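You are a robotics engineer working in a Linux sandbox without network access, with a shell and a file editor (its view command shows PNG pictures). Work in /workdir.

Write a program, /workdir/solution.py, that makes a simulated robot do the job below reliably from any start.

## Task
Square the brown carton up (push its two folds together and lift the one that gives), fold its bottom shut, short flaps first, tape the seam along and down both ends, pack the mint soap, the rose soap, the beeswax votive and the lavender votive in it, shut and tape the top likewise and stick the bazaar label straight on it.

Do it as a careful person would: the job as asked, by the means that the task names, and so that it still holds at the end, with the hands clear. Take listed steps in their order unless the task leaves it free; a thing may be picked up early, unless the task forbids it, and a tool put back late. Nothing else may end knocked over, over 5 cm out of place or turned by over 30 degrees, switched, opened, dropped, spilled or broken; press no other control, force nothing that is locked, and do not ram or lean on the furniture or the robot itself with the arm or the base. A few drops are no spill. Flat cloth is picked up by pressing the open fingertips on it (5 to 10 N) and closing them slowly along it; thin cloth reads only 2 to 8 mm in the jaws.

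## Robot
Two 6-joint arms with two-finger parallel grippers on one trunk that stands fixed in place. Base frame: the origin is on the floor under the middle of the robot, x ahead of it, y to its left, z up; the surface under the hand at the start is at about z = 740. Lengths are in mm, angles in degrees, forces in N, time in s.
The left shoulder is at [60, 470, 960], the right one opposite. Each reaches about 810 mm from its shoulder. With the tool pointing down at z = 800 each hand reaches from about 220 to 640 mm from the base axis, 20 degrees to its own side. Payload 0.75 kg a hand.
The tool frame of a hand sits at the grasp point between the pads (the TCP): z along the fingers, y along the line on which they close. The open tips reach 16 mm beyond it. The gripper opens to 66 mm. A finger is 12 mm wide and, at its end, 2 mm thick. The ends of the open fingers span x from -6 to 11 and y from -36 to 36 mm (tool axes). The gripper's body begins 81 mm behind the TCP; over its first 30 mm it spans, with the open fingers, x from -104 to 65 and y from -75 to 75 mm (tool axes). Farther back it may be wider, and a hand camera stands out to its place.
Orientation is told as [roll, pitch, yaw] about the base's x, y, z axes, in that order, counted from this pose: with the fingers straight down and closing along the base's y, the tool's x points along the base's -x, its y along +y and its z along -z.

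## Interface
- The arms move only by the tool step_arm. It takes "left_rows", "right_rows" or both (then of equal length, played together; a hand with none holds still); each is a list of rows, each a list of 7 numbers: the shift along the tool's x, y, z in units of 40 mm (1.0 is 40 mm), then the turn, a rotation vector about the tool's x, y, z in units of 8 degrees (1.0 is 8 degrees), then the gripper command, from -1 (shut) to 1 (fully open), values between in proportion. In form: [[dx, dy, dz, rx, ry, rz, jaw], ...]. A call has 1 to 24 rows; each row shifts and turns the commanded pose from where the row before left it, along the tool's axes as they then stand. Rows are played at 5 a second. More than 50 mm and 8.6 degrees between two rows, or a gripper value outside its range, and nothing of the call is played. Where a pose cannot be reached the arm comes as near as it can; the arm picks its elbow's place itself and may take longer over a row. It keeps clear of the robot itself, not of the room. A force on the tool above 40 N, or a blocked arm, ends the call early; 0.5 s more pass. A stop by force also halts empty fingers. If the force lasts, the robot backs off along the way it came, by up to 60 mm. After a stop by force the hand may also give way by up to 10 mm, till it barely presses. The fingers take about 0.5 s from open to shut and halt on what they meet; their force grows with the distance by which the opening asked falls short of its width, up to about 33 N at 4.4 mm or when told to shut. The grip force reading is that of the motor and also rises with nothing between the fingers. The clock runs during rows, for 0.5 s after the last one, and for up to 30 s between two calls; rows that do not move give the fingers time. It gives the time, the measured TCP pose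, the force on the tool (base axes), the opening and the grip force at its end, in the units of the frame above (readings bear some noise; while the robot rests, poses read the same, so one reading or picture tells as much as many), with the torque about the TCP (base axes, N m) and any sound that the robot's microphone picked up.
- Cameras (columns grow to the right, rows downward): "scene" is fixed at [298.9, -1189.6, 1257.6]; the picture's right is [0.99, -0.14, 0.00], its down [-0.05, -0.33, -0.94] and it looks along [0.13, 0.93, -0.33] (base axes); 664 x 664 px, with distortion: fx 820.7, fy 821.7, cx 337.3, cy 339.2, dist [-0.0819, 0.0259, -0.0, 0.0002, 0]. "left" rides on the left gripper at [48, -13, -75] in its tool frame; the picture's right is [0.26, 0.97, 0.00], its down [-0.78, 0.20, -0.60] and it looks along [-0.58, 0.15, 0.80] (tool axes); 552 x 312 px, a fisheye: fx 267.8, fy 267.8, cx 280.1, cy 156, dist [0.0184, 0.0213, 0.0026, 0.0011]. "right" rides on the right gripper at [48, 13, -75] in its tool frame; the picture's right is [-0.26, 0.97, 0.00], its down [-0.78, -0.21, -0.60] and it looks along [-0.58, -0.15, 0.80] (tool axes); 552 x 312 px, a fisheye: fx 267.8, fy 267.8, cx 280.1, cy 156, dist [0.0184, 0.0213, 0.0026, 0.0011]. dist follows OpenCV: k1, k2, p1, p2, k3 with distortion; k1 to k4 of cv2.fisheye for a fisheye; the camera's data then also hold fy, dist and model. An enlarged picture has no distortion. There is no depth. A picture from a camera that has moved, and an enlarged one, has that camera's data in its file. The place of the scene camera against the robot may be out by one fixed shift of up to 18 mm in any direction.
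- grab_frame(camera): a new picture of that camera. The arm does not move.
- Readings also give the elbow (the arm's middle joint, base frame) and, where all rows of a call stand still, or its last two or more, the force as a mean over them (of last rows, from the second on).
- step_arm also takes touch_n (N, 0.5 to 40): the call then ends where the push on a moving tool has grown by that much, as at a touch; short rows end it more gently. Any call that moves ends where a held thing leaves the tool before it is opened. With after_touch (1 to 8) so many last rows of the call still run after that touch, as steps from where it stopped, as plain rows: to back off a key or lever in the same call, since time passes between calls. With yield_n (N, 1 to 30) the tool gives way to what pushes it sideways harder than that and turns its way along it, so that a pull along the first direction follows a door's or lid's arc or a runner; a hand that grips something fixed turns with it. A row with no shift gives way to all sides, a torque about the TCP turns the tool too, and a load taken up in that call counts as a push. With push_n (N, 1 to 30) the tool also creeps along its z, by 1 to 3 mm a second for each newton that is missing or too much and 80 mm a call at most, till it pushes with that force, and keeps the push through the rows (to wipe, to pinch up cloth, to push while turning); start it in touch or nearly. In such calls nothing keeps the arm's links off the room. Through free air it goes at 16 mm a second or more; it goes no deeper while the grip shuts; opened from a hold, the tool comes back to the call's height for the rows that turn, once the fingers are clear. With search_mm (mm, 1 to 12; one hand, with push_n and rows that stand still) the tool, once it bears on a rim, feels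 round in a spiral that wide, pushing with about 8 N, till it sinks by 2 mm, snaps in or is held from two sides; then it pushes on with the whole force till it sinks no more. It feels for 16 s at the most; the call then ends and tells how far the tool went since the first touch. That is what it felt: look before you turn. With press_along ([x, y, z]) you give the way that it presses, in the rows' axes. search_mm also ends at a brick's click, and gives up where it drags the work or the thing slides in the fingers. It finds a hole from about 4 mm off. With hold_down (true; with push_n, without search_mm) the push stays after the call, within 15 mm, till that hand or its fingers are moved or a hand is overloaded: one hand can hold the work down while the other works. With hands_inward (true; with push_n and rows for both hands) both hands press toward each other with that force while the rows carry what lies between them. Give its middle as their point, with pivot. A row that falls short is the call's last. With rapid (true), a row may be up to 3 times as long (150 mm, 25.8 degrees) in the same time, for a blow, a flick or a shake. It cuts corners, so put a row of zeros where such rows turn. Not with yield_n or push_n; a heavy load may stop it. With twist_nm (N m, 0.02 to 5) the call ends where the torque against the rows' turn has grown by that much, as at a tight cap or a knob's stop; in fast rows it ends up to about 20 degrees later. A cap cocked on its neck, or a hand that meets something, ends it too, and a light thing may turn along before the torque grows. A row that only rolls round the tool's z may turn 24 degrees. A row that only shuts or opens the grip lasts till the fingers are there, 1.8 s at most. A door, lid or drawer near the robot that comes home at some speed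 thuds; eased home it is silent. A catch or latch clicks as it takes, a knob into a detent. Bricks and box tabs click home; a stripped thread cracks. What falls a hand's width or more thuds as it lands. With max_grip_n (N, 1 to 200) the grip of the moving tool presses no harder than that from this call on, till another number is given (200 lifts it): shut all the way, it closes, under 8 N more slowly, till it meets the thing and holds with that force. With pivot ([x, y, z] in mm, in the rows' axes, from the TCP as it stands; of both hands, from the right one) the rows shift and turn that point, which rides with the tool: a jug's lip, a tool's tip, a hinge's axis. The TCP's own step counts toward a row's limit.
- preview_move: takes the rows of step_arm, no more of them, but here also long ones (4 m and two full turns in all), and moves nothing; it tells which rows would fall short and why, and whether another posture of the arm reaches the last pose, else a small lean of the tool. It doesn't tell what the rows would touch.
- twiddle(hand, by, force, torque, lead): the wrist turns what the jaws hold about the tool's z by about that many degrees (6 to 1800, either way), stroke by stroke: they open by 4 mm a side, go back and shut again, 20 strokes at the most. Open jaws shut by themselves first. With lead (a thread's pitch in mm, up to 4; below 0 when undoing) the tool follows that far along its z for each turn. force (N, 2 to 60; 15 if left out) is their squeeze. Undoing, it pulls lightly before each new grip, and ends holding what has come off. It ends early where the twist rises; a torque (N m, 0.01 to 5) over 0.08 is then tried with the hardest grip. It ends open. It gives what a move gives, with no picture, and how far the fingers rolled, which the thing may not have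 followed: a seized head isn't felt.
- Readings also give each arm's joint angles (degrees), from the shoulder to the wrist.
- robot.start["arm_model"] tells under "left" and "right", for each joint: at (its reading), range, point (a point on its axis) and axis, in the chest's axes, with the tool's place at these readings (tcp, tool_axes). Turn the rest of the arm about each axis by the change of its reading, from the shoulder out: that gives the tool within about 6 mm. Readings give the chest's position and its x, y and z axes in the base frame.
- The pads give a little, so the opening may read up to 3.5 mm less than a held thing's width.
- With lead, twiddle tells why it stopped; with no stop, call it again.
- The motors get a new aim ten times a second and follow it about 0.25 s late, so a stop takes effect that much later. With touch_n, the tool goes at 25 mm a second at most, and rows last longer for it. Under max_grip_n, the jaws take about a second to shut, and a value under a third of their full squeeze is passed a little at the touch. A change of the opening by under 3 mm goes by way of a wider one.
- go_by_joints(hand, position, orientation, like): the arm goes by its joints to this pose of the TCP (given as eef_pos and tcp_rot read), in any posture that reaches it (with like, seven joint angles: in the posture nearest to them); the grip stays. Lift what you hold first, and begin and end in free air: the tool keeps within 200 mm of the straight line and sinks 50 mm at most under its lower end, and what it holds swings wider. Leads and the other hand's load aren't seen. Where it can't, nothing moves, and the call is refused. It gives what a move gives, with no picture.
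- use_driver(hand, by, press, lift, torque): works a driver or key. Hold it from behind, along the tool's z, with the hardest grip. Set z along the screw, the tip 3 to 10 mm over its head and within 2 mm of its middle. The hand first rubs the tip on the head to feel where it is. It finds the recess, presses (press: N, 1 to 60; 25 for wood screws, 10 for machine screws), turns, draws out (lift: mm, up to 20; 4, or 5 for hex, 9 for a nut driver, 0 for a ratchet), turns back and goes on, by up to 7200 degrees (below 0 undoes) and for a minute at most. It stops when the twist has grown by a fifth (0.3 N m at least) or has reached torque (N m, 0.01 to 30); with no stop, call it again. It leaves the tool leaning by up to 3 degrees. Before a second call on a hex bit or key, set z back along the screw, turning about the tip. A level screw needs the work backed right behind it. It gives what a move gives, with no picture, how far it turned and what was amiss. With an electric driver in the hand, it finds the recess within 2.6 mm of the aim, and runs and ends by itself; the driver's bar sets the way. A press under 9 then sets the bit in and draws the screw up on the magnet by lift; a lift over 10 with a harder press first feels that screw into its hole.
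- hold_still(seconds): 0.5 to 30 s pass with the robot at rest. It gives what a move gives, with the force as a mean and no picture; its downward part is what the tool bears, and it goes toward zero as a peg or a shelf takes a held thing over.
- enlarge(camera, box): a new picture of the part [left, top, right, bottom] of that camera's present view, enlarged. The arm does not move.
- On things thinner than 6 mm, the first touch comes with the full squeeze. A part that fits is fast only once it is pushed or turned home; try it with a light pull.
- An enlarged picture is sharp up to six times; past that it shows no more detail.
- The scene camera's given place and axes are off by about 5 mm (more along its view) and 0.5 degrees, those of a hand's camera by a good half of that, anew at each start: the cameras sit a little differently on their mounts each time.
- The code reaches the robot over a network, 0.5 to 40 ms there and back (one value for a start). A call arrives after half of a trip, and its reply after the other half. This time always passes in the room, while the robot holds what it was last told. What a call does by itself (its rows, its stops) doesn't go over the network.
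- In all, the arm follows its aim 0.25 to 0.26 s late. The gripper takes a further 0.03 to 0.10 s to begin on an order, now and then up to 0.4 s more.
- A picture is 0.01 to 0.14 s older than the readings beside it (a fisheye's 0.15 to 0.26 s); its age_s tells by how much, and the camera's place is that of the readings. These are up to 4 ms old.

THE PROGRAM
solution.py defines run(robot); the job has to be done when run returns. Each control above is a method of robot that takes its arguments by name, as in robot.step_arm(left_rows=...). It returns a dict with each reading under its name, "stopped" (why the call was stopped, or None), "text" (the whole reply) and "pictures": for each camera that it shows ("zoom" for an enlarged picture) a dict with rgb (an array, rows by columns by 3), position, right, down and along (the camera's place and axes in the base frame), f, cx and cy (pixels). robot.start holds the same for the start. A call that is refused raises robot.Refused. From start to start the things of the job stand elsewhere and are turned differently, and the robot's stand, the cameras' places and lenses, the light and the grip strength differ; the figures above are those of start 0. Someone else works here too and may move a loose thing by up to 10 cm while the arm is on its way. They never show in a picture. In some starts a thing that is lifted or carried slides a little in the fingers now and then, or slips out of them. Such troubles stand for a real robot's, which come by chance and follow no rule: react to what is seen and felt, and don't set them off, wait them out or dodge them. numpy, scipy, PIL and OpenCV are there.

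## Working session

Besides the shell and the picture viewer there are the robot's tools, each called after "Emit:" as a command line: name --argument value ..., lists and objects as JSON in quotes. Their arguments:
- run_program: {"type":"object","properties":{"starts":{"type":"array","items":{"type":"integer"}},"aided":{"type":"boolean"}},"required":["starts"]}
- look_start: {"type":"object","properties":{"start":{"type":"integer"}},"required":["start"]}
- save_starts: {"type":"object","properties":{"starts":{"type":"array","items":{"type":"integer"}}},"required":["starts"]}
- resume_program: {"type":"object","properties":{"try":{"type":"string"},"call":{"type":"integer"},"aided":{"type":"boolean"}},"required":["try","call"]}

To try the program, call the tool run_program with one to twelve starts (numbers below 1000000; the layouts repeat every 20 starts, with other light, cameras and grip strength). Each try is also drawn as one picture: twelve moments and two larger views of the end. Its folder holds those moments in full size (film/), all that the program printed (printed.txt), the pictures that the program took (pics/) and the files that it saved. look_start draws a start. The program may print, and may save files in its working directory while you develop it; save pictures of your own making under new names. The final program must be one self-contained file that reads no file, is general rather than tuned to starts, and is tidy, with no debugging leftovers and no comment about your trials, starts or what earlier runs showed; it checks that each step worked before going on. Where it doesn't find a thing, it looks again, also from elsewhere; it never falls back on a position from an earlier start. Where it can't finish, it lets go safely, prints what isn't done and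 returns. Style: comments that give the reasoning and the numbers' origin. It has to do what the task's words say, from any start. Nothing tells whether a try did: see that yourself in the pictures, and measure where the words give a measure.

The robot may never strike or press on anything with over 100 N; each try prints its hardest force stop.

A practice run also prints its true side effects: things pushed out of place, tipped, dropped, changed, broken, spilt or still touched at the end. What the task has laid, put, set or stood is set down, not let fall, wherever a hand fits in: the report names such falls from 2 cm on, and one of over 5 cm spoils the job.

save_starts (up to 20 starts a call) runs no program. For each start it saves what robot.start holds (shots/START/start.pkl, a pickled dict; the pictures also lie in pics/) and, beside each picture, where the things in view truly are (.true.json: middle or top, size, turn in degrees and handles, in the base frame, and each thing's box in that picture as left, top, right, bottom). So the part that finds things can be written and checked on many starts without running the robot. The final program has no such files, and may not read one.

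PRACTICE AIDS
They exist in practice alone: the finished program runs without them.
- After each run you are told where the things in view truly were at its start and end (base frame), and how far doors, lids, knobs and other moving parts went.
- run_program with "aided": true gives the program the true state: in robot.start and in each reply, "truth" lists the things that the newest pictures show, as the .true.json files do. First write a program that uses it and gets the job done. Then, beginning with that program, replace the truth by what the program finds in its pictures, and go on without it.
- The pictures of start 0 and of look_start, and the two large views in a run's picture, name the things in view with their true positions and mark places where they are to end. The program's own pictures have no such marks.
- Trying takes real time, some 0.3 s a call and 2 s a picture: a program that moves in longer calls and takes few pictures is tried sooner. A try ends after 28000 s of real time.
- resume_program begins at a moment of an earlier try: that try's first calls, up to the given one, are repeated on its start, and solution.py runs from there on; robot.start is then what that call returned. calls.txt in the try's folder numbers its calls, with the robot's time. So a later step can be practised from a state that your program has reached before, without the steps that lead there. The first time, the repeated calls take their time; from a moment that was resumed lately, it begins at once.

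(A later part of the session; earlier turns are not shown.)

```bash
cd /workdir && cat fin/01kin.py fin/02room.py
```

```text
"""Makes up the brown carton, packs it, tapes it and labels it.

The hand cameras first measure the arms' own errors against the flat carton. From then on every step is
planned from a fresh look, done, and checked by sight, sound or feel before the next one begins.
Lengths are in mm, angles in degrees, forces in N.
"""
import copy
import math
import re
from collections import namedtuple
from itertools import product

import cv2
import numpy as np
from scipy.spatial.transform import Rotation


class Trouble(Exception):
    """A step that cannot go on; the message tells what was seen or felt."""


# ---------------------------------------------------------------- geometry

X, Y, Z = np.eye(3)
NIL = np.zeros(3)
DOWN = np.diag([-1.0, 1.0, -1.0])      # the tool's axes at roll = pitch = yaw = 0
SIDE = {"left": 1.0, "right": -1.0}


def vec(*values):
    return np.array(values, float)


def norm(v):
    return np.linalg.norm(v, axis=-1)


def unit(v):
    return v / norm(v)


def sind(deg):
    return math.sin(math.radians(deg))


def cosd(deg):
    return math.cos(math.radians(deg))


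def wrap(deg, period=360.0):
    return (deg + period / 2) % period - period / 2


def heading(deg):
    return vec(cosd(deg), sind(deg), 0)


def azimuth(v):
    return np.degrees(np.arctan2(v[..., 1], v[..., 0]))


def level(p, z):
    return vec(p[0], p[1], z)


def from_rotvec(v):
    return cv2.Rodrigues(np.radians(v))[0]


def rotvec(R):
    return np.degrees(Rotation.from_matrix(R).as_rotvec() if np.trace(R) < 0 else cv2.Rodrigues(R)[0].ravel())


def turn(axis, deg):
    """The rotation about a unit axis; a stack of them for an array of angles."""
    if np.isscalar(deg):
        return from_rotvec(axis * deg)
    x, y, z = axis
    K, a = np.array([[0, -z, y], [z, 0, -x], [-y, x, 0]]), np.radians(deg)[..., None, None]
    return np.eye(3) + np.sin(a) * K + (1 - np.cos(a)) * (K @ K)


def aim(az, lean, roll=0.0):
    """Tool axes with the fingers leaning from straight down toward azimuth az, then rolled.

    Unrolled, the jaws close level, with the small camera below and the big bracket on top.
    """
    return turn(Z, az) @ turn(Y, -lean) @ DOWN @ turn(Z, roll)


def tcp(tip, R):
    """The tool's place when the middle of the fingertips is at tip."""
    return tip - R[:, 2] * 16


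# ---------------------------------------------------------------- the arms' kinematics

# Link lengths and joint ranges as arm_model gives them.
UPPER, UPPER_BEND, FORE, HAND = math.hypot(60, 300), math.degrees(math.atan2(60, 300)), 300.0, 199.8
Q_LOW, Q_HIGH = vec(-175, -104, 2, -175, -105, -175), vec(175, 70, 178, 175, 126, 175)
FLANGE = turn(Y, -90) @ DOWN


def shoulder(hand):
    return vec(60, 470 * SIDE[hand], 960)


def chain(hand, q):
    """The elbow, the wrist, the six joint axes and the tool's axes, for one posture or a stack of them."""
    s, (q1, q2, q3, q4, q5, q6) = -SIDE[hand], np.transpose(q)
    R1 = turn(Z, s * q1)
    elbow = shoulder(hand) + R1 @ turn(Y, q2) @ vec(60, 0, 300)
    R3 = R1 @ turn(Y, q2 + q3 - 90)
    R5 = R3 @ turn(X, s * q4) @ turn(Y, q5)
    axes = s * R1 @ Z, R1 @ Y, R1 @ Y, s * R3 @ X, R5 @ Y, s * R5 @ X
    return elbow, elbow + R3 @ X * FORE, axes, R5 @ turn(X, s * q6) @ FLANGE


def tool_pose(hand, q):
    _, wrist, _, R = chain(hand, q)
    return wrist + R @ Z * HAND, R


def postures(hand, p, R):
    """Joint angles (elbow up) for both ways of the wrist, for one pose or a stack; NaN out of reach."""
    s = -SIDE[hand]
    w = p - R @ Z * HAND - shoulder(hand)
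    d = norm(w)
    d = np.where((60 < d) & (d < UPPER + FORE), d, np.nan)
    rise = np.degrees(np.arcsin(w @ Z / d))
    at_shoulder = np.degrees(np.arccos((UPPER ** 2 + d * d - FORE ** 2) / (2 * UPPER * d)))
    at_elbow = np.degrees(np.arccos((UPPER ** 2 + FORE ** 2 - d * d) / (2 * UPPER * FORE)))
    q1, q2, q3 = azimuth(w), 90 - rise - at_shoulder - UPPER_BEND, 180 - at_elbow + UPPER_BEND
    M = turn(Y, np.asarray(90 - q2 - q3)) @ turn(Z, -q1) @ R @ FLANGE.T
    q5 = np.degrees(np.arccos(np.clip(M[..., 0, 0], -1, 1)))
    q4, q6 = np.degrees([np.arctan2(M[..., 1, 0], -M[..., 2, 0]), np.arctan2(M[..., 0, 1], M[..., 0, 2])])
    return np.array([np.transpose([s * q1, q2, q3, s * q4, q5, s * q6]),
                     np.transpose([s * q1, q2, q3, s * wrap(q4 + 180), -q5, s * wrap(q6 + 180)])])


def nearest_posture(hand, p, R, like):
    found = [q for q in postures(hand, p, R) if np.all(q > Q_LOW + 1) and np.all(q < Q_HIGH - 1)]
    return min(found, key=lambda q: np.abs(q - like).sum(), default=None)


def follow(hand, way):
    """(strain, postures) of the easier way of the wrist along straight legs; strain is inf if neither does."""
    places, axes = [way[0].p[None]], [way[0].R[None]]
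    for a, b in zip(way, way[1:]):
        v = rotvec(a.R.T @ b.R)
        t = np.linspace(0, 1, math.ceil(max(norm(b.p - a.p) / 25, norm(v) / 8, 0.1)) + 1)[1:]
        places.append(a.p + (b.p - a.p) * t[:, None])
        axes.append(a.R @ turn(v / max(norm(v), 1e-9), norm(v) * t))
    best = (math.inf, None)
    for qs in postures(hand, np.concatenate(places), np.concatenate(axes)):
        if np.all((qs > Q_LOW + 6) & (qs < Q_HIGH - 6)) and np.all(np.abs(np.diff(qs, axis=0)) < 40):
            # A stretched elbow and a straight wrist are where the arm follows worst.
            strain = max((45 - qs[:, 2].min()) / 15, (28 - np.abs(qs[:, 4]).min()) / 15, 0.2 * (qs[0, 4] < 0))
            best = min(best, (strain, qs), key=lambda found: found[0])
    return best


# ---------------------------------------------------------------- keeping clear of things

Box = namedtuple("Box", "p R half round", defaults=(False,))      # a round one is a cylinder about its z
TABLE_Z = 740.0


def block(centre, yaw, size, is_round=False):
    return Box(vec(*centre), turn(Z, yaw), vec(*size) / 2, is_round)


def moved(boxes, p, R):
    return [box._replace(p=p + R @ box.p, R=R @ box.R) for box in boxes]


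def box_gaps(box, points):
    d = np.abs((points - box.p) @ box.R)
    if box.round:
        d = np.stack([norm(d[..., :2]), 0 * d[..., 0], d[..., 2]], -1)
    d = d - box.half
    return norm(np.maximum(d, 0)) + np.minimum(d.max(-1), 0)


def hand_balls(hand, jaw):
    """Balls (x, y, z, radius) in the tool's frame that cover the hand, as measured on enlarged pictures."""
    balls = [(48, -13 * SIDE[hand], -75, 18), (-55, 0, -128, 20), (-92, 9, -114, 21), (-92, -9, -114, 21),
             (0, 0, -130, 35), (0, 0, -165, 33), (0, 0, -200, 38)]
    for s in (-1, 1):
        y = jaw / 2
        balls += [(2, s * (y + 1), 10, 6), (2, s * (y + 4), -6, 11), (0, s * (y + 5), -72, 16)]
        for x in (-1, 1):
            balls += [(7 * x, s * (y + 10), -28, 12), (16 * x, s * (y + 13), -52, 14),
                      (18 * x, s * 20, -96, 18), (12 * x, s * 58, -96, 18)]
    return np.array(balls, float)


def arm_balls(hand, qs, carried):
    """Centres and radii of the balls round a forearm, its hand and what that carries, for a stack of postures."""
    elbow, wrist, _, R = chain(hand, np.atleast_2d(qs))
    on_hand = (wrist + R @ Z * HAND)[:, None] + carried[:, :3] @ R.transpose(0, 2, 1)
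    on_arm = elbow[:, None] + (wrist - elbow)[:, None] * np.arange(7)[:, None] / 7
    return np.concatenate([on_hand, on_arm], 1), np.concatenate([carried[:, 3], np.full(7, 36.0)])


class Room(dict):
    """The things to keep clear of, as lists of boxes by name."""

    def __init__(self):
        # The robot's own stand ends 172 ahead of its middle and is 833 high.
        super().__init__(table=[block((600, 0, TABLE_Z - 200), 0, (2000, 3000, 400))],
                         stand=[block((-128, 0, 633), 0, (600, 1400, 400))])

    def gaps(self, hand, qs, carried, other=None, skip=()):
        """The least gap to each thing (and to the other arm's balls), for each posture."""
        points, radii = arm_balls(hand, qs, carried)
        found = {name: np.min([(box_gaps(box, points) - radii).min(1) for box in boxes], 0)
                 for name, boxes in self.items() if not name.startswith(tuple(skip))}
        if other is not None:
            found["other arm"] = (norm(points[:, :, None] - other[0]) - radii[:, None] - other[1]).min((1, 2))
        return found

    def route(self, hand, start, goal, carried, other, margin=28.0):
        """Postures to pass through from start to goal with that margin, which dwindles only near the ends."""
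        weight = vec(1, 1, 0.8, 0.3, 0.45, 0.25)      # about how far each joint moves the hand
        ends = np.array([start, goal])
        at_ends = np.array(list(self.gaps(hand, ends, carried, other).values()))
        end_points = arm_balls(hand, ends, carried)[0]

        def free(qs):
            gaps = np.array(list(self.gaps(hand, qs, carried, other).values()))
            away = norm(arm_balls(hand, qs, carried)[0][:, None] - end_points).max(-1)
            return np.all(gaps >= np.minimum(margin, (at_ends[:, None] - 3 + 0.15 * away).min(-1)), axis=0)

        def length(*qs):
            return sum(norm((b - a) * weight) for a, b in zip(qs, qs[1:]))

        def joined(a, b):
            return free(np.linspace(a, b, int(length(a, b) / 1.5) + 2)).all()

        if joined(start, goal):
            return [goal]
        rng = np.random.default_rng(0)
        for spread in (10, 20, 35):
            vias = start + (goal - start) * rng.uniform(-0.1, 1.1, (300, 1)).clip(0, 1)
            vias = np.clip(vias + rng.normal(0, spread, (300, 6)), Q_LOW + 8, Q_HIGH - 8)
            vias = vias[vias[:, 2] > 30]
            firsts, lasts = [], []
            for q in sorted(vias[free(vias)], key=lambda via: length(start, via, goal))[:80]:
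                reached, leads_on = joined(start, q), joined(q, goal)
                if reached and leads_on:
                    return [q, goal]
                firsts += [q] * int(reached)
                lasts += [q] * int(leads_on)
            for a, b in sorted(product(firsts, lasts), key=lambda pair: length(start, *pair, goal))[:80]:
                if joined(a, b):
                    return [a, b, goal]
        return None
```

```bash
cd /workdir && cat fin/04arm.py fin/05things.py
```

```text
# ---------------------------------------------------------------- driving the arms

# The joints' friction and give, from readings in free air and against the table.
DEAD_BAND = vec(0.14, 0.62, 0.4, 0.2, 0.22, 0.2)      # how far a joint trails its command
SAG = vec(0, -0.8, -0.42, 0, 0, 0)                    # what the arm's own weight adds to that
STIFF = vec(72, 330, 280, 40, 80, 20)                 # N m a radian
ROW_MM, ROW_DEG = 36.0, 6.2      # a row's limits (50 mm, 8.6 degrees), less room for the lead on friction
OPEN, SHUT = 66.0, 0.0
NO_LOAD = np.zeros((0, 4))      # a load is a list of balls in the tool's frame

# A wanted pose with the jaws' opening and the force to push with; what is left out stays as it was.
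Row = namedtuple("Row", "p R jaw push q", defaults=(None,) * 5)
STAY = Row()
Plan = namedtuple("Plan", "hand way qs gap worth")


def tip_row(tip, R, jaw=None, push=None):
    return Row(tcp(tip, R), R, jaw, push)


class Errors(namedtuple("Errors", "joints shift camera tilt")):
    """How an arm truly differs from its readings: its joints' zeros, its shoulder's place and its camera's mount."""

    @classmethod
    def of(cls, x):
        return cls(*np.split(x, [6, 9, 12]))

    def true_pose(self, hand, p, R, q):
        (p0, R0), (p1, R1) = tool_pose(hand, q), tool_pose(hand, q + self.joints)
        return p + p1 - p0 + self.shift, R1 @ R0.T @ R


class Arm:
    """One arm: where it truly is (at, axes), what is wanted (p, R, q), and the command sent to get that."""

    def __init__(self, hand, reply):
        self.hand, self.errors = hand, Errors.of(np.zeros(15))
        self.bias, self.push, self.load = SAG.copy(), NIL, NO_LOAD
        self.jaw = min(OPEN, reply[hand + "_opening"])
        self.read(reply)
        self.restart(*self.neutral())

    def read(self, reply):
        h = self.hand
        self.reading = (vec(*reply[h + "_eef_pos"]),
                        Rotation.from_euler("xyz", reply[h + "_tcp_rot"], degrees=True).as_matrix() @ DOWN,
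                        np.delete(vec(*reply[h + "_joint angles"]), 2))
        self.opening = reply[h + "_opening"]
        self.correct(self.errors)

    def correct(self, errors):
        self.errors = errors
        self.at, self.axes = errors.true_pose(self.hand, *self.reading)
        self.joints = self.reading[2] + errors.joints

    @property
    def tip(self):
        return self.at + self.axes[:, 2] * 16

    @property
    def busy(self):
        return self.push.any() or len(self.load) > 0

    def pose(self, q):
        p, R = tool_pose(self.hand, q)
        return p + self.errors.shift, R

    def posture(self, p, R, like):
        return nearest_posture(self.hand, p - self.errors.shift, R, like)

    def command(self, q, lead=0.0):
        return tool_pose(self.hand, q - self.errors.joints + self.bias + lead)

    def present(self):
        """The posture that puts the tool where it stands; near the wrist's dead point, the joints as read."""
        found = postures(self.hand, self.at - self.errors.shift, self.axes)
        return next((q for q in found if np.abs(q - self.joints).max() < 10), self.joints)

    def neutral(self):
        """The command that would hold the tool where it stands."""
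        return self.command(self.present())

    def restart(self, p, R):
        """The command is known to be this pose; what is wanted is where the tool stands."""
        self.sent, self.push = (p, R), NIL
        self.p, self.R, self.q = self.at, self.axes, self.joints
        q = nearest_posture(self.hand, p, R, self.reading[2])
        self.lead = np.zeros(6) if q is None else np.clip((q - self.reading[2] - self.bias) / DEAD_BAND, -1, 1)

    def resync(self):
        """After a move through free air: the command must be the one that leaves the tool here."""
        self.p, self.R, self.q = self.at, self.axes, self.present()
        self.sent = self.command(self.q, self.lead * DEAD_BAND)

    def balls(self, jaw=None):
        return np.vstack([hand_balls(self.hand, max(self.jaw, self.opening) if jaw is None else jaw), self.load])

    def filled(self, way):
        """The way from the wanted pose on, with nothing left out."""
        rows = [Row(self.p, self.R, self.jaw, self.push)]
        for row in way:
            rows.append(Row(*(old if new is None else new for old, new in zip(rows[-1], row))))
        return rows

    def glide(self, start, goal, jaw, speed):
        """Rows that turn all joints evenly to a posture, which also passes the wrist's dead point."""
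        marks = np.linspace(0, 1, 41)
        places, axes = self.pose(start + (goal - start) * marks[:, None])
        spins = np.array([norm(rotvec(a.T @ b)) for a, b in zip(axes, axes[1:])])
        cost = np.maximum(norm(np.diff(places, axis=0)) / min(ROW_MM, speed / 5), spins / ROW_DEG)
        total = np.r_[0, np.cumsum(np.maximum(cost, np.abs(goal - start).max() / 40 / 12) + 1e-6)]
        ts = np.interp(np.linspace(0, total[-1], math.ceil(total[-1]) + 1)[1:], total, marks)
        return [Row(*self.pose(q), jaw, NIL, q) for q in start + (goal - start) * ts[:, None]]

    def steps(self, rows):
        """Each wanted row with its posture, its lead on the friction and its command."""
        last, lead, steps = self.q, self.lead, []
        for row in rows:
            q = self.posture(row.p, row.R, last) if row.q is None else row.q
            if q is None or np.abs(q - last).max() > 45:
                raise Trouble(f"the {self.hand} arm cannot reach {np.round(row.p)} that way")
            lead = np.clip(lead + (q - last) / 0.12, -1, 1)
            # To push, each joint is told to go on by as much as it gives under that force.
            elbow, wrist, axes, _ = chain(self.hand, q)
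            levers = row.p - np.array([shoulder(self.hand)] * 2 + [elbow] + [wrist] * 3)
            give = np.degrees(np.cross(axes, levers) @ row.push / 1000 / STIFF)
            steps.append((row._replace(q=q), lead, self.command(q, lead * DEAD_BAND + give)))
            last = q
        return steps

    def encode(self, steps):
        """The steps as step_arm takes them, and the commands that they come to within its limits."""
        (p0, R0), rows, commands = self.sent, [], []
        for row, _, (p, R) in steps:
            shift, spin = R0.T @ (p - p0), rotvec(R0.T @ R)
            shift, spin = shift * 49.5 / max(norm(shift), 49.5), spin * 8.5 / max(norm(spin), 8.5)
            p0, R0 = p0 + R0 @ shift, R0 @ from_rotvec(spin)
            rows.append([float(a) for a in (*shift / 40, *spin / 8, np.clip(row.jaw / 33 - 1, -1, 1))])
            commands.append((p0, R0))
        return rows, commands

    def played(self, steps, commands, stop):
        (self.p, self.R, self.jaw, self.push, self.q), self.lead, _ = steps[-1]
        self.sent = commands[-1]
        if stop:      # the command is then the measured pose
            self.restart(*self.neutral())


class Body:
    """The robot's calls, with both arms' true poses kept in the base frame."""

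    def __init__(self, robot):
        self.robot, self.room, self.heard = robot, Room(), ""
        self.arms = {hand: Arm(hand, robot.start) for hand in SIDE}
        self.left, self.right = self.arms.values()

    def call(self, name, **arguments):
        try:
            reply = getattr(self.robot, name)(**arguments)
        except self.robot.Refused as refusal:
            raise Trouble(f"a call was refused: {refusal}") from refusal
        if "left_eef_pos" in reply:
            for arm in self.arms.values():
                arm.read(reply)
        self.heard += f"{reply.get('heard') or ''} "
        return reply

    def play(self, rows, may_stop=False, **options):
        """Plays wanted rows for one hand or both. A stop is Trouble, or else its reason is returned."""
        while any(rows.values()):
            steps = {hand: self.arms[hand].steps(some)[:24] for hand, some in rows.items()}
            coded = {hand: self.arms[hand].encode(some) for hand, some in steps.items()}
            stop = self.call("step_arm", **{hand + "_rows": coded[hand][0] for hand in rows}, **options)["stopped"]
            named = re.search(r"row (\d+)", stop or "")
            count = int(named.group(1)) if named else 24
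            for hand in rows:
                self.arms[hand].played(steps[hand][:count], coded[hand][1], stop)
            # A flap that springs from between the fingers also stops the call, which is no harm.
            if stop and ("left the tool" not in stop or any(len(self.arms[hand].load) for hand in rows)):
                if may_stop:
                    return stop
                raise Trouble(f"the {' and '.join(rows)} hand was stopped: {stop}")
            rows = {hand: some[count:] for hand, some in rows.items()}
        return None

    def together(self, ways, speed=60.0, **options):
        """Moves the hands along straight legs, leg by leg in step."""
        rows = {hand: [] for hand in ways}
        ways = [self.arms[hand].filled(way) for hand, way in ways.items()]
        for legs in zip(*(zip(way, way[1:]) for way in ways)):
            spins = [rotvec(a.R.T @ b.R) for a, b in legs]
            n = math.ceil(max(*(norm(b.p - a.p) / min(ROW_MM, speed / 5) for a, b in legs),
                              *(norm(spin) / ROW_DEG for spin in spins), 1) - 1e-6)
            for some, (a, b), spin in zip(rows.values(), legs, spins):
                some += [Row(a.p + (b.p - a.p) * t, a.R @ from_rotvec(spin * t), b.jaw, a.push + (b.push - a.push) * t)
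                         for t in np.arange(1, n + 1) / n]
        return self.play(rows, **options)

    def move(self, hand, *way, **options):
        return self.together({hand: way}, **options)

    def other(self, hand):
        """The balls round the other arm."""
        arm = self.left if hand == "right" else self.right
        points, radii = arm_balls(arm.hand, arm.q, arm.balls())
        return points[0], radii

    def choose(self, hand, options, jaw=SHUT, skip=(), enough=20.0, other=None):
        """Of several (way, merit), the one that the arm follows best and with most room; None if it reaches none."""
        best, balls = None, self.arms[hand].balls(jaw)
        for way, merit in sorted(options, key=lambda option: -option[1]):
            if best and merit + enough <= best.worth:
                break
            way = self.arms[hand].filled(way)[1:] if any(row.p is None or row.R is None for row in way) else way
            strain, qs = follow(hand, way)
            if qs is not None and not (best and merit + enough - 20 * strain <= best.worth):
                # The table's height is known well, so the hand may come 15 mm nearer to it than to other things.
                gap = min(gaps.min() + 15 * (name == "table")
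                          for name, gaps in self.room.gaps(hand, qs, balls, other, skip).items())
                # A millimetre of overlap weighs three times as much as one of spare room.
                worth = merit + min(gap, enough) + 2 * min(gap, 0) - 20 * strain - norm(qs[0] - self.arms[hand].q) / 100
                if not best or worth > best.worth:
                    best = Plan(hand, way, qs, gap, worth)
        return best

    def go(self, hand, row, like=None, speed=200.0):
        """Goes to a pose through free air, round what stands in the room."""
        arm = self.arms[hand]
        jaw = arm.jaw if row.jaw is None else row.jaw
        if np.abs(arm.joints - arm.q).max() > 20:      # the wrist has gone the other way round its dead point
            arm.resync()
        goal = arm.posture(row.p, row.R, arm.q if like is None else like)
        for _ in range(3):
            balls = arm.balls(max(jaw, arm.opening))
            vias = goal is not None and self.room.route(hand, arm.q, goal, balls, self.other(hand))
            if not vias:
                raise Trouble(f"the {hand} arm finds no way to {np.round(row.p)}")
            rows = [each for a, b in zip([arm.q] + vias, vias) for each in arm.glide(a, b, jaw, speed)]
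            self.play({hand: rows + rows[-1:]})
            if norm(arm.at - row.p) < 12 and np.abs(arm.joints - goal).max() < 4:
                return
            arm.resync()
        raise Trouble(f"the {hand} arm stays short of {np.round(row.p)}")

    def settle(self, *hands):
        """In free air: takes out what is left between the wanted pose and the true one."""
        for _ in range(3):
            arms = [arm for arm in map(self.arms.get, hands) if norm(arm.p - arm.at) > 1.5]
            if not arms:
                return
            for arm in arms:
                error = arm.q - arm.joints
                off = np.abs(error) > 0.14
                # Only a joint that was pulled the right way and fell short shows a lasting load.
                arm.bias += np.where(off & (arm.lead * error > 0), np.clip(error, -1, 1), 0)
                arm.lead = np.where(off, np.sign(error), arm.lead)
            self.together({arm.hand: [STAY] for arm in arms})

    def begin(self, plan, what):
        """Goes to the start of a planned way and returns that way."""
        if plan is None:
            raise Trouble(f"no way is found to {what}")
        self.go(plan.hand, plan.way[0], plan.qs[0])
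        self.settle(plan.hand)
        return plan.way

    def feel(self, hand, direction, reach, step=3.0, lag=3.0):
        """Steps along a direction and tells whether the hand was held up; it is left pressing by about lag mm.

        Friction makes the force reading jump by 10 N in free air, so a touch is told by the tool falling
        behind its command instead; and as a joint may stick for one step, it has to do so twice.
        """
        arm = self.arms[hand]
        behind = [(arm.p - arm.at) @ direction] * 3
        for _ in range(math.ceil(reach / step) + 2):
            if self.move(hand, Row(arm.p + direction * step), may_stop=True):
                return True
            behind.append((arm.p - arm.at) @ direction)
            excess = behind[-1] - np.median(behind[-5:-2])
            if excess > max(lag, 1.3 * step) and min(np.diff(behind[-3:])) > 0.5 * step:
                self.move(hand, Row(arm.p - direction * (excess - lag)))
                return True
        return False

    def look(self, hand):
        arm = self.arms[hand]
        view = View(self.call("grab_frame", camera=hand)["pictures"][hand], hand, *arm.reading).corrected(arm.errors)
        for each in self.arms.values():
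            points, radii = arm_balls(each.hand, each.joints, hand_balls(each.hand, each.opening))
            view.hide(points[0], radii)
        return view


# ---------------------------------------------------------------- the things, as measured in pictures

LONG, WIDE, FLAP, BOARD = 220.0, 150.0, 75.0, 3.4      # the carton's inside, its flaps' length, its board
HINGES = 47.3, 50.7      # from the middle of a wall to the creases of a short and of a long flap


class Carton:
    """The carton as a tube with x along its long walls and z toward the end that is being worked.

    Sides 0 and 2 face +x and -x and have the short flaps. skew is the angle between the walls;
    folds are the angles of that end's flaps, inward from straight, and then those of the far end's.
    """

    def __init__(self, p, R, skew=90.0, folds=(0,) * 8):
        self.p, self.R, self.skew, self.folds = p, R, skew, vec(*folds)

    @classmethod
    def lying(cls, x, y, yaw, skew):
        """On a long wall, whose left crease is at x, y, with the bottom flaps toward the robot."""
        u = heading(yaw)
        middle = vec(x, y, TABLE_Z + BOARD) + u * LONG / 2 + (u * cosd(skew) + Z * sind(skew)) * WIDE / 2
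        return cls(middle, np.column_stack([u, Z, np.cross(u, Z)]), skew)

    @classmethod
    def standing(cls, x, y, yaw, skew, *folds):
        """On the edges of its far flaps while those are open, else on its shut bottom."""
        rise = BOARD / 2 if folds[5] > 45 else FLAP * cosd(folds[5])
        return cls(vec(x, y, TABLE_Z + rise + HINGES[1]), turn(Z, yaw), skew, folds)

    @property
    def yaw(self):
        return azimuth(self.R[:, 0])

    def out(self, k):
        return self.R @ heading(90 * k + (0 if k % 2 else self.skew - 90))

    def wall(self, k):
        to_wall = heading(self.skew) * WIDE if k % 2 else X * LONG
        return self.p + self.R @ to_wall / 2 * (1 if k < 2 else -1) + self.out(k) * BOARD / 2

    def hinge(self, k):
        return self.wall(k) + self.R[:, 2] * HINGES[k % 2]

    def by_hinge(self, k, inward, up, along=0.0):
        """A point by a standing carton's crease; along is counterclockwise, seen from above."""
        return self.hinge(k) - self.out(k) * inward + Z * up + np.cross(Z, self.out(k)) * along

    def on_flap(self, k, fold, r, along=0.0):
        return self.by_hinge(k, r * sind(fold), r * cosd(fold), along)

    @property
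    def top(self):
        """The middle of the seam, once the flaps are shut."""
        return self.p + Z * (HINGES[1] + BOARD / 2)

    def sides(self):
        """Each side's wall, its flap at the worked end and its far flap."""
        sides = []
        for k in range(4):
            R = np.column_stack([self.out(k), np.cross(self.R[:, 2], self.out(k)), self.R[:, 2]])
            width = LONG if k % 2 else WIDE
            sides.append([Box(self.wall(k), R, vec(BOARD / 2, width / 2 + 1, HINGES[k % 2]))])
            for end, fold in ((1, self.folds[k]), (-1, self.folds[k + 4])):
                axes = R @ turn(Y, -end * fold)
                middle = self.wall(k) + (R[:, 2] * HINGES[k % 2] + axes[:, 2] * FLAP / 2) * end
                sides[-1].append(Box(middle, axes, vec(BOARD, width - 3, FLAP) / 2))
        return sides

    def boxes(self):
        return [box for side in self.sides() for box in side]


# A loose thing: its coloured parts, the boxes that it fills, and the turn after which it looks the same.
Kind = namedtuple("Kind", "parts solid period")


def soap(colour):
    """70 long, 46 wide and 26 high, with a paper band round its middle."""
    ends = [block((0, y, 753), 0, (44, 20, 25)) for y in (-24.5, 24.5)]
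    return Kind([(colour, ends, [block((0, 0, 753), 0, (47, 28, 27))])], [block((0, 0, 753), 0, (46, 70, 26))], 180)


def votive(colour):
    """48 across and 36 high, with a paper band below its top 10."""
    top, band = block((0, 0, 771), 0, (48, 48, 10), True), block((0, 0, 753), 0, (48, 48, 25), True)
    return Kind([(colour, [top], [band])], [block((0, 0, 758), 0, (48, 48, 36), True)], 0)


def tape_gun():
    """On its side; x runs along the handle to the roller."""
    handle, roll = block((-90.7, -17.3, 769), 0, (125.5, 22, 34)), block((36, 9, 768), 0, (107, 107, 50), True)
    nose = block((105, -35, 769), 0, (97, 55, 58))
    return Kind([("red", [handle], [roll, block((-15, -17, 760), 0, (30, 40, 50))]), ("tape", [roll], [handle, nose])],
                [handle, block((36, 9, 769), 0, (110, 110, 58), True), nose], 360)


def feeder():
    """x runs along the label, which stands out over the feeder's near edge."""
    label, case = block((0, 0, 815), 0, (114, 76, 0.6)), block((26, 0, 777), 0, (118, 120, 74))
    return Kind([("white", [label], []), ("black", [case], [label])], [label, case], 360)


FLAT = Carton.lying(-185, 0, 0, 2.0).boxes()      # the folded board keeps its walls 2 degrees apart
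GOODS = {"beeswax votive": votive("yellow"), "lavender votive": votive("violet"),
         "mint soap": soap("green"), "rose soap": soap("pink")}
KINDS = {"flat carton": Kind([("card", FLAT, [])], FLAT, 180), "tape gun": tape_gun(), "label": feeder(), **GOODS}


def at_place(boxes, place):
    """Boxes given about the origin, moved to a place: x, y, yaw and, unless it is on the table, a rise."""
    return moved(boxes, level(place, sum(place[3:])), turn(Z, place[2]))


def seen_parts(views, places, names, walls=()):
    """The named things' coloured parts in each view, with whatever may hide them, as fit takes them."""
    solids = {name: at_place(KINDS[name].solid, place) for name, place in places.items() if name != "flat carton"}
    parts = [(colour, at_place(boxes, places[name]), at_place(screens, places[name]) + list(walls)
              + [box for other in solids if other != name for box in solids[other]])
             for name in names for colour, boxes, screens in KINDS[name].parts]
    return [(view, *part) for view in views for part in parts]


def seek(views, name, near=None):
    """(score, place) of a thing by the maps of the table; yaws are told as they lie ahead of the robot."""
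    kind = KINDS[name]
    first = -180 if name == "flat carton" else -90      # the carton's x points to the robot's right
    score, *place = search(views, kind.parts, range(first, first + max(kind.period, 1), 10), near)
    return score, vec(*place)


# How far an arm's joints, shoulder, camera and camera tilt may well be off.
ERROR_SPREAD = [1.5, 0.7, 0.7, 3, 2, 3] + [4] * 3 + [2.5] * 3 + [0.4] * 3


def calibrate(views, places, errors, reaches):
    """Both arms' errors and the things' places, such that all views agree."""
    def unpack(x):
        return (dict(zip(places, x[30:].reshape(-1, 3))),
                dict(zip(SIDE, map(Errors.of, x[:30].reshape(2, -1)))))

    def model(x):
        places, errors = unpack(x)
        return seen_parts([view.corrected(errors[view.hand]) for view in views], places, places)

    found = fit(model, np.r_[np.zeros(30), *places.values()], ERROR_SPREAD * 2 + [25, 25, 12] * len(places), reaches,
                np.r_[*errors["left"], *errors["right"], *places.values()])
    return *unpack(found.x), found.share


def table_edges(views):
    """The x of the table's near edge and the y of its left one: where its grey sets in most steeply."""
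    match, seen = chart(views, "table", TABLE_Z)
    xs, ys = CELLS[:, 0, 0], CELLS[0, :, 1]
    rise = cv2.blur(np.diff(match, axis=0) * seen[1:] * seen[:-1], (1, 3))[:, np.abs(ys + 220) < 350].mean(1)
    fall = cv2.blur(-np.diff(match, axis=1) * seen[:, 1:] * seen[:, :-1], (3, 1))[np.abs(xs - 500) < 150].mean(0)
    return xs[np.argmax(rise * (xs[1:] < 400))] + CELL / 2, ys[np.argmax(fall * (ys[1:] > 50))] + CELL / 2
```

```bash
cd /workdir && cat fin/06find.py fin/07goods.py
```

```text
# ---------------------------------------------------------------- finding things

# Looks at the table as (x, y, azimuth, lean, roll). Each arm's set turns every joint widely, to show its error.
SURVEY = {"left": [(470, 60, -100, 75, 180), (440, -100, -60, 30, 90), (470, 60, -80, 45, -90),
                   (450, -300, -80, 45, -90), (470, 60, 0, 60, 180), (470, 60, 60, 30, 90)],
          "right": [(450, -300, 60, 75, 180), (450, -300, 120, 15, 0), (470, 60, 140, 45, 90),
                    (440, -100, 80, 45, 90), (450, -300, 0, 45, 180), (450, -300, -100, 30, -90)]}
PARK = {"left": Row(vec(320, 240, 1090), aim(-70, 22)), "right": Row(vec(310, -450, 1050), aim(40, 8))}
# Where to look for a thing that is not where it was.
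SWEEP = [("left", 420, 100), ("right", 450, -200), ("right", 520, -500), ("left", 580, 100), ("right", 600, -150)]


def camera_axis(hand):
    return vec(-0.58, 0.15 * SIDE[hand], 0.8)


def looking(hand, target, R, distance):
    """The pose in which a hand's camera has the target in the middle of its picture."""
    return Row(target - R @ (vec(48, -13 * SIDE[hand], -75) + camera_axis(hand) * distance), R, OPEN)


def sound(found):
    """Whether a fit may be trusted: a right one has 55 to 100 % of its outline on edges, a wrong one under 35."""
    return found.share > 0.45 and found.count >= 12


class Finder(Body):
    """Knows where the loose things and the carton are, and keeps the room up to date with them."""

    def __init__(self, robot):
        super().__init__(robot)
        self.places, self.carton, self.edges = {}, None, None
        # The leaflet stands beyond the things, 700 or more ahead, and leans back by over 20 degrees.
        self.room["leaflet"] = moved([block((200, 0, 200), 0, (400, 600, 500))], vec(695, 0, TABLE_Z), turn(Y, 20))

    def parked(self, hand):
        return norm(self.arms[hand].p - PARK[hand].p) < 1

    def park(self, *hands):
        for hand in hands:
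            if not self.parked(hand) and not self.arms[hand].busy:
                self.go(hand, PARK[hand])
                if self.arms[hand].jaw < OPEN:      # shut fingers fill half of the camera's picture
                    self.move(hand, Row(jaw=OPEN))

    def note(self, name, place):
        self.places[name] = place
        self.room[name] = at_place(KINDS[name].solid, place)

    def forget(self, name):
        del self.places[name], self.room[name]

    def note_carton(self, carton):
        self.carton = carton
        for k, (wall, flap, far_flap) in enumerate(carton.sides()):
            self.room[f"carton wall {k}"], self.room[f"carton flap {k}"] = [wall, far_flap], [flap]

    def survey(self):
        """Looks over the table from many postures, which finds the things and the arms' errors together."""
        self.room["unknown"] = [block((600, 0, 780), 0, (800, 1400, 80))]
        views = [self.look(hand) for hand in SIDE]
        self.park(*SIDE)
        for hand, looks in SURVEY.items():
            views.append(self.look(hand))
            for x, y, *way in looks:
                self.go(hand, looking(hand, vec(x, y, TABLE_Z), aim(*way), 350))
                views.append(self.look(hand))
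            self.park(hand)
        errors = {hand: arm.errors for hand, arm in self.arms.items()}
        # The big and the brightly coloured things show even in the blurred maps of the raw readings.
        for names, reaches in ((["flat carton", *GOODS], (36, 24, 16, 10)), (KINDS, (10, 6, 4, 3))):
            places, errors, share = calibrate(views, {name: seek(views, name)[1] for name in names}, errors, reaches)
            views = [view.corrected(errors[view.hand]) for view in views]
        if share < 0.6:
            raise Trouble("the pictures of the table do not agree with each other")
        for hand, arm in self.arms.items():
            arm.correct(errors[hand])
            arm.restart(*arm.sent)
        self.edges = table_edges(views)
        for name, place in places.items():
            self.note(name, place)
        for name in places:
            self.find(name, views)
        del self.room["unknown"]

    def look_at(self, hand, target, distance=330.0, toward=None, slant=0.0):
        """A new view of a point, about slant from straight down and, if given, toward an azimuth."""
        options = []
        for az, lean, roll in product(range(-180, 180, 20), (0, 20, 40, 60), (0, 90, -90, 180)):
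            R = aim(az, lean, roll)
            sight = R @ camera_axis(hand)
            wanted = aim(azimuth(sight) if toward is None else toward, slant)[:, 2]
            options.append(([looking(hand, target, R, distance)], -norm(sight - wanted) * 40))
        plan = self.choose(hand, options, OPEN, enough=30, other=self.other(hand))
        if plan is None:
            raise Trouble(f"the {hand} hand cannot look at {np.round(target)}")
        self.go(hand, plan.way[0], plan.qs[0])
        return self.look(hand)

    def refit(self, name, views):
        """Seeks a thing in these views: where it was, then near there, then anywhere."""
        walls = self.carton.boxes() if self.carton else []
        was = self.places[name]
        for near in (False, was, None):
            guess = was if near is False else seek(views, name, near)[1]
            found = fit(lambda x: seen_parts(views, {**self.places, name: x}, [name], walls), guess, (20, 20, 15),
                        (16, 10, 6, 4, 3))
            if sound(found) and max(found.doubt[:2]) < 3:
                self.note(name, found.x)
                return True
        return False

    def find(self, name, views=()):
        """Finds a thing anew, in those views if it shows there, else by looking about. Tells how far it has moved."""
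        was = self.places[name]
        if not (views and self.refit(name, views)):
            for hand, x, y in [("left" if was[1] > 0 else "right", *was[:2])] + SWEEP:
                hand = "right" if self.left.busy else hand
                self.park(*set(SIDE) - {hand})
                if self.refit(name, [self.look_at(hand, vec(x, y, TABLE_Z))]):
                    break
            else:
                raise Trouble(f"the {name} is not to be seen")
        change = self.places[name] - was
        return norm(change[:2]) + abs(wrap(change[2], KINDS[name].period or 1))

    def fit_carton(self, views, make, guesses, spread):
        """The best fit of make(*numbers) to the views from the guesses, and from places round the first if need be."""
        screens = [box for name in self.places for box in self.room[name]]

        def model(x):
            boxes = make(*x).boxes()
            return [(view, colour, boxes, screens) for view in views for colour in ("card", "shade")]

        def fitted(guess):
            # The outer outline pulls the place in from afar; the inner edges are too many for that.
            rough = fit(lambda x: model(x)[::2], guess, np.r_[spread[:3], vec(*spread[3:]) / 2], (36, 24, 16)).x
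            return fit(model, np.r_[rough[:3], guess[3:]], spread, (16, 12, 8, 6, 4, 3), rough)

        found = [fitted(guess) for guess in guesses]
        for distance, az in product((45, 90), range(0, 360, 60)):
            if max(each.share for each in found) < 0.68:
                found.append(fitted(np.r_[guesses[0][:2] + heading(az)[:2] * distance, guesses[0][2:]]))
        return max(found, key=lambda each: each.share)

    def see_tube(self, make, guesses, spread, looks):
        """Takes one look after another till the carton fits; tells whether it does.

        A look is (hand, toward, slant), or just (hand,) for one from where that hand is.
        """
        views = [self.look("left")] if self.parked("left") else []
        for hand, *way in looks:
            views.append(self.look_at(hand, self.carton.p + Z * 40, 340, *way) if way else self.look(hand))
            found = self.fit_carton(views[-2:], make, guesses, spread)
            if found.share > 0.68 and found.count > 60 and max(found.doubt[:2]) < 2:
                self.note_carton(make(*found.x))
                return True
        return False

    def see_carton(self, *changes, looks=(("right", 40, 25), ("right", 80, 45), ("right", 0, 35))):
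        """Finds the standing carton anew. Each change, as {side: fold}, is one way that its flaps may stand now."""
        c = self.carton
        guesses = [np.r_[c.p[:2], c.yaw % 360, c.skew, [change.get(k, c.folds[k]) for k in range(8)]] for change in changes or [{}]]
        sway = 0.1 if c.folds[5] > 45 else 5      # it sways on its long far flaps while they are open
        if not self.see_tube(Carton.standing, guesses, (20, 20, 8, 5, 15, 15, 15, 15, 0.1, sway, 0.1, sway), looks):
            raise Trouble("the carton is not seen standing")
        return self.carton


# ---------------------------------------------------------------- moving the goods

PACKING_LEANS = 26, 30      # steeper, the hand does not reach the carton's floor; flatter, it meets the rim
HANDOVER = vec(335, 65, TABLE_Z)      # beside the carton, where both hands reach well
# The hand's lean forward and sideways, its azimuth against the thing's yaw, and how far past the middle it grips.
Grip = namedtuple("Grip", "lean side turn beyond")


def is_soap(name):
    return "soap" in name


def holding(name, place, grip, rise=0.0):
    """The tool's pose as it grips a good at a place: across a soap's width, or round a votive's upper half."""
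    R = turn(Z, place[2] + grip.turn) @ turn(X, grip.side) @ aim(0, grip.lean)
    return Row(level(place, TABLE_Z + (24 if is_soap(name) else 30) + rise) + heading(place[2] + grip.turn) * grip.beyond, R)


def footprint(boxes):
    """Points round the edges of boxes, seen from above."""
    ring = np.array([a + (b - a) * t for a, b in zip(SQUARE, np.roll(SQUARE, -1, 0)) for t in np.arange(0, 1, 0.1)])
    return np.vstack([box.p + (np.clip(ring / norm(ring)[:, None] if box.round else ring, -1, 1) * box.half[:2]) @ box.R.T[:2]
                      for box in boxes])


def apart(points, boxes):
    """The least level distance from each of the points to the upright boxes."""
    return np.min([box_gaps(box._replace(half=box.half + Z * 1000), points) for box in boxes], 0)


class Mover(Finder):
    """Picks the goods up and sets them down."""

    def grip_plan(self, hand, name, leans, odd=False, place=None):
        """(plan, grip) for taking a good with that hand, or (None, None) if the hand finds no room.

        Odd grips lean sideways, go off a soap's middle and open the jaws less, to get by other things.
        """
        options, jaw = {}, 59 if odd else OPEN
        turns, beyond = ((90, -90), (0, -16, 16)) if is_soap(name) else (range(-180, 180, 10 if odd else 15), (0,))
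        for grip in product(leans, range(-30, 31, 10) if odd else (0,), turns, beyond if odd else (0,)):
            row = holding(name, self.places[name] if place is None else place, grip := Grip(*grip))
            if norm(row.p - row.R[:, 2] * HAND - shoulder(hand)) < UPPER + FORE:
                way = [Row(row.p - row.R[:, 2] * 35 + Z * 40, row.R, jaw), row, Row(row.p + Z * 60, row.R)]
                options[grip] = way, -abs(grip.lean - 26) / 6 - abs(grip.side) / 4 - abs(grip.beyond) / 8
        plan = self.choose(hand, options.values(), jaw, (name,), 12)
        if plan is None or plan.gap < (-4 if odd else 3) or plan.worth < -25:
            return None, None
        return plan, next(grip for grip, (way, _) in options.items() if way is plan.way)

    def grip_plans(self, name):
        """The hands' ways to take a good: the plain ones, best first, and then the odd ones."""
        for leans, odd in ((15, 28, 40), False), (range(0, 65, 8), True):
            found = [pair for hand in SIDE if (pair := self.grip_plan(hand, name, leans, odd))[0]]
            yield from sorted(found, key=lambda pair: -pair[0].worth)

    def take(self, name, plan, grip):
        """Grips a good and lifts it. Tells whether it is held; if not, its place is known anew."""
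        hand, arm = plan.hand, self.arms[plan.hand]
        self.park(*set(SIDE) - {hand})
        above = self.begin(plan, f"grip the {name}")[0]
        if self.find(name, [self.look(hand)]) > 15 or norm(arm.p - above.p) > 1:
            return False
        row = holding(name, self.places[name], grip)
        row = Row(row.p, row.R if is_soap(name) else above.R)
        if not self.move(hand, Row(row.p - row.R[:, 2] * 20 + Z * 15, row.R), row, speed=80, may_stop=True):
            self.move(hand, Row(jaw=SHUT), STAY, STAY, max_grip_n=20)
            arm.load = np.array([[*(row.R.T @ (level(self.places[name], TABLE_Z + 15) - row.p)), 42 if is_soap(name) else 31]])
            # The goods are 46 and 48 across: less as the pads give, more if held aslant.
            if 40 < arm.opening < 56 and not self.move(hand, Row(row.p + Z * 60), speed=100, may_stop=True):
                self.forget(name)
                return True
        arm.load = NO_LOAD
        self.move(hand, Row(jaw=OPEN), STAY, Row(above.p))
        self.find(name)
        return False

    def put(self, name, plan):
        """Sets the held good down at the end of the plan's way and draws the hand back along it."""
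        arm = self.arms[plan.hand]
        *over, down = self.begin(plan, f"set the {name} down")
        self.move(plan.hand, *over[1:], Row(down.p + Z * 8), speed=80)
        self.feel(plan.hand, -Z, 24, lag=2)
        self.move(plan.hand, Row(jaw=arm.opening + 11), STAY, STAY)
        arm.load = NO_LOAD
        self.move(plan.hand, *over[::-1], speed=90)

    def free_spots(self, hand, name, kept_free):
        """Places on the table in that hand's reach, best first: those with room, near where the hands pass things."""
        spots = (CELLS + Z * TABLE_Z)[::4, ::4].reshape(-1, 3)
        things = [box for other, boxes in self.room.items() for box in boxes if other not in ("table", name)]
        things += at_place([block((-150, -17, TABLE_Z), 0, (200, 120, 1))], self.places["tape gun"])      # the hand's room
        room = np.minimum(apart(spots, things) - 45, apart(spots, kept_free) - 30)
        good = ((room > 0) & (norm((spots - shoulder(hand))[:, :2]) < 630)
                & (spots[:, 0] > self.edges[0] + 42) & (spots[:, 1] < self.edges[1] - 42))
        return spots[good][np.argsort((norm(spots - HANDOVER) / 6 - np.minimum(room, 30))[good])]

    def setting_plan(self, hand, name, grip, kept_free, for_packing):
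        """(plan, place) for setting a good down outside those boxes, or (None, None)."""
        for spot in self.free_spots(hand, name, kept_free)[:60]:
            options = []
            for az in range(-180, 180, 15):
                place = vec(*spot[:2], az - grip.turn)
                askew = abs(wrap(az - 75, 180)) * is_soap(name)      # from the way the right hand points there
                if apart(footprint(at_place(GOODS[name].solid, place)), kept_free).min() > 3:
                    options.append(([holding(name, place, grip, 60), holding(name, place, grip)], -askew / 4, place))
            plan = self.choose(hand, [option[:2] for option in options], 58, (name,), 10)
            if plan and plan.gap > 4:
                place = next(place for way, _, place in options if way is plan.way)
                packing = for_packing and self.grip_plan("right", name, PACKING_LEANS, place=place)[0]
                if not for_packing or packing and packing.worth > 4:
                    return plan, place
        return None, None

    def moving_plans(self, name, kept_free, for_packing):
        for plan, grip in self.grip_plans(name):
            # Held aslant, a good turns square to the pads.
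            setting, place = self.setting_plan(plan.hand, name, grip._replace(side=0), kept_free, for_packing)
            if setting:
                return plan, grip, setting, place
        return None

    def relocate(self, name, kept_free, for_packing=False):
        """Sets a good down outside those boxes, and if so asked where the right hand can take it for packing."""
        for _ in range(4):
            plans = self.moving_plans(name, kept_free, for_packing)
            if plans is None:
                return False
            plan, grip, setting, place = plans
            if self.take(name, plan, grip):
                self.put(name, setting)
                self.note(name, place)
                self.find(name, [self.look(plan.hand)])
                return True
        raise Trouble(f"the {name} could not be taken")

    def clear_away(self, name, kept_free, for_packing=False):
        """Relocates a good; where the hands find no room for that, its neighbours go first."""
        others = [other for other in GOODS if other != name and len(self.places[other]) == 3]
        others.sort(key=lambda other: norm((self.places[other] - self.places[name])[:2]))
        while not self.relocate(name, kept_free, for_packing):
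            if not others:
                raise Trouble(f"no way is found to move the {name}")
            wanted = [block(self.places[name], 0, (150, 150, 1), True)] + [block(HANDOVER, 0, (110, 110, 1), True)] * for_packing
            self.relocate(others.pop(0), kept_free + wanted)

    def in_the_way(self, boxes, plans=()):
        """The goods that stand in those boxes or would be brushed by a hand that follows one of the plans."""
        gaps = [self.room.gaps(plan.hand, plan.qs, self.arms[plan.hand].balls(SHUT)) for plan in plans]
        return [name for name in GOODS if name in self.places
                and (apart(footprint(self.room[name]), boxes).min() < 0 or any(each[name].min() < 3 for each in gaps))]
```

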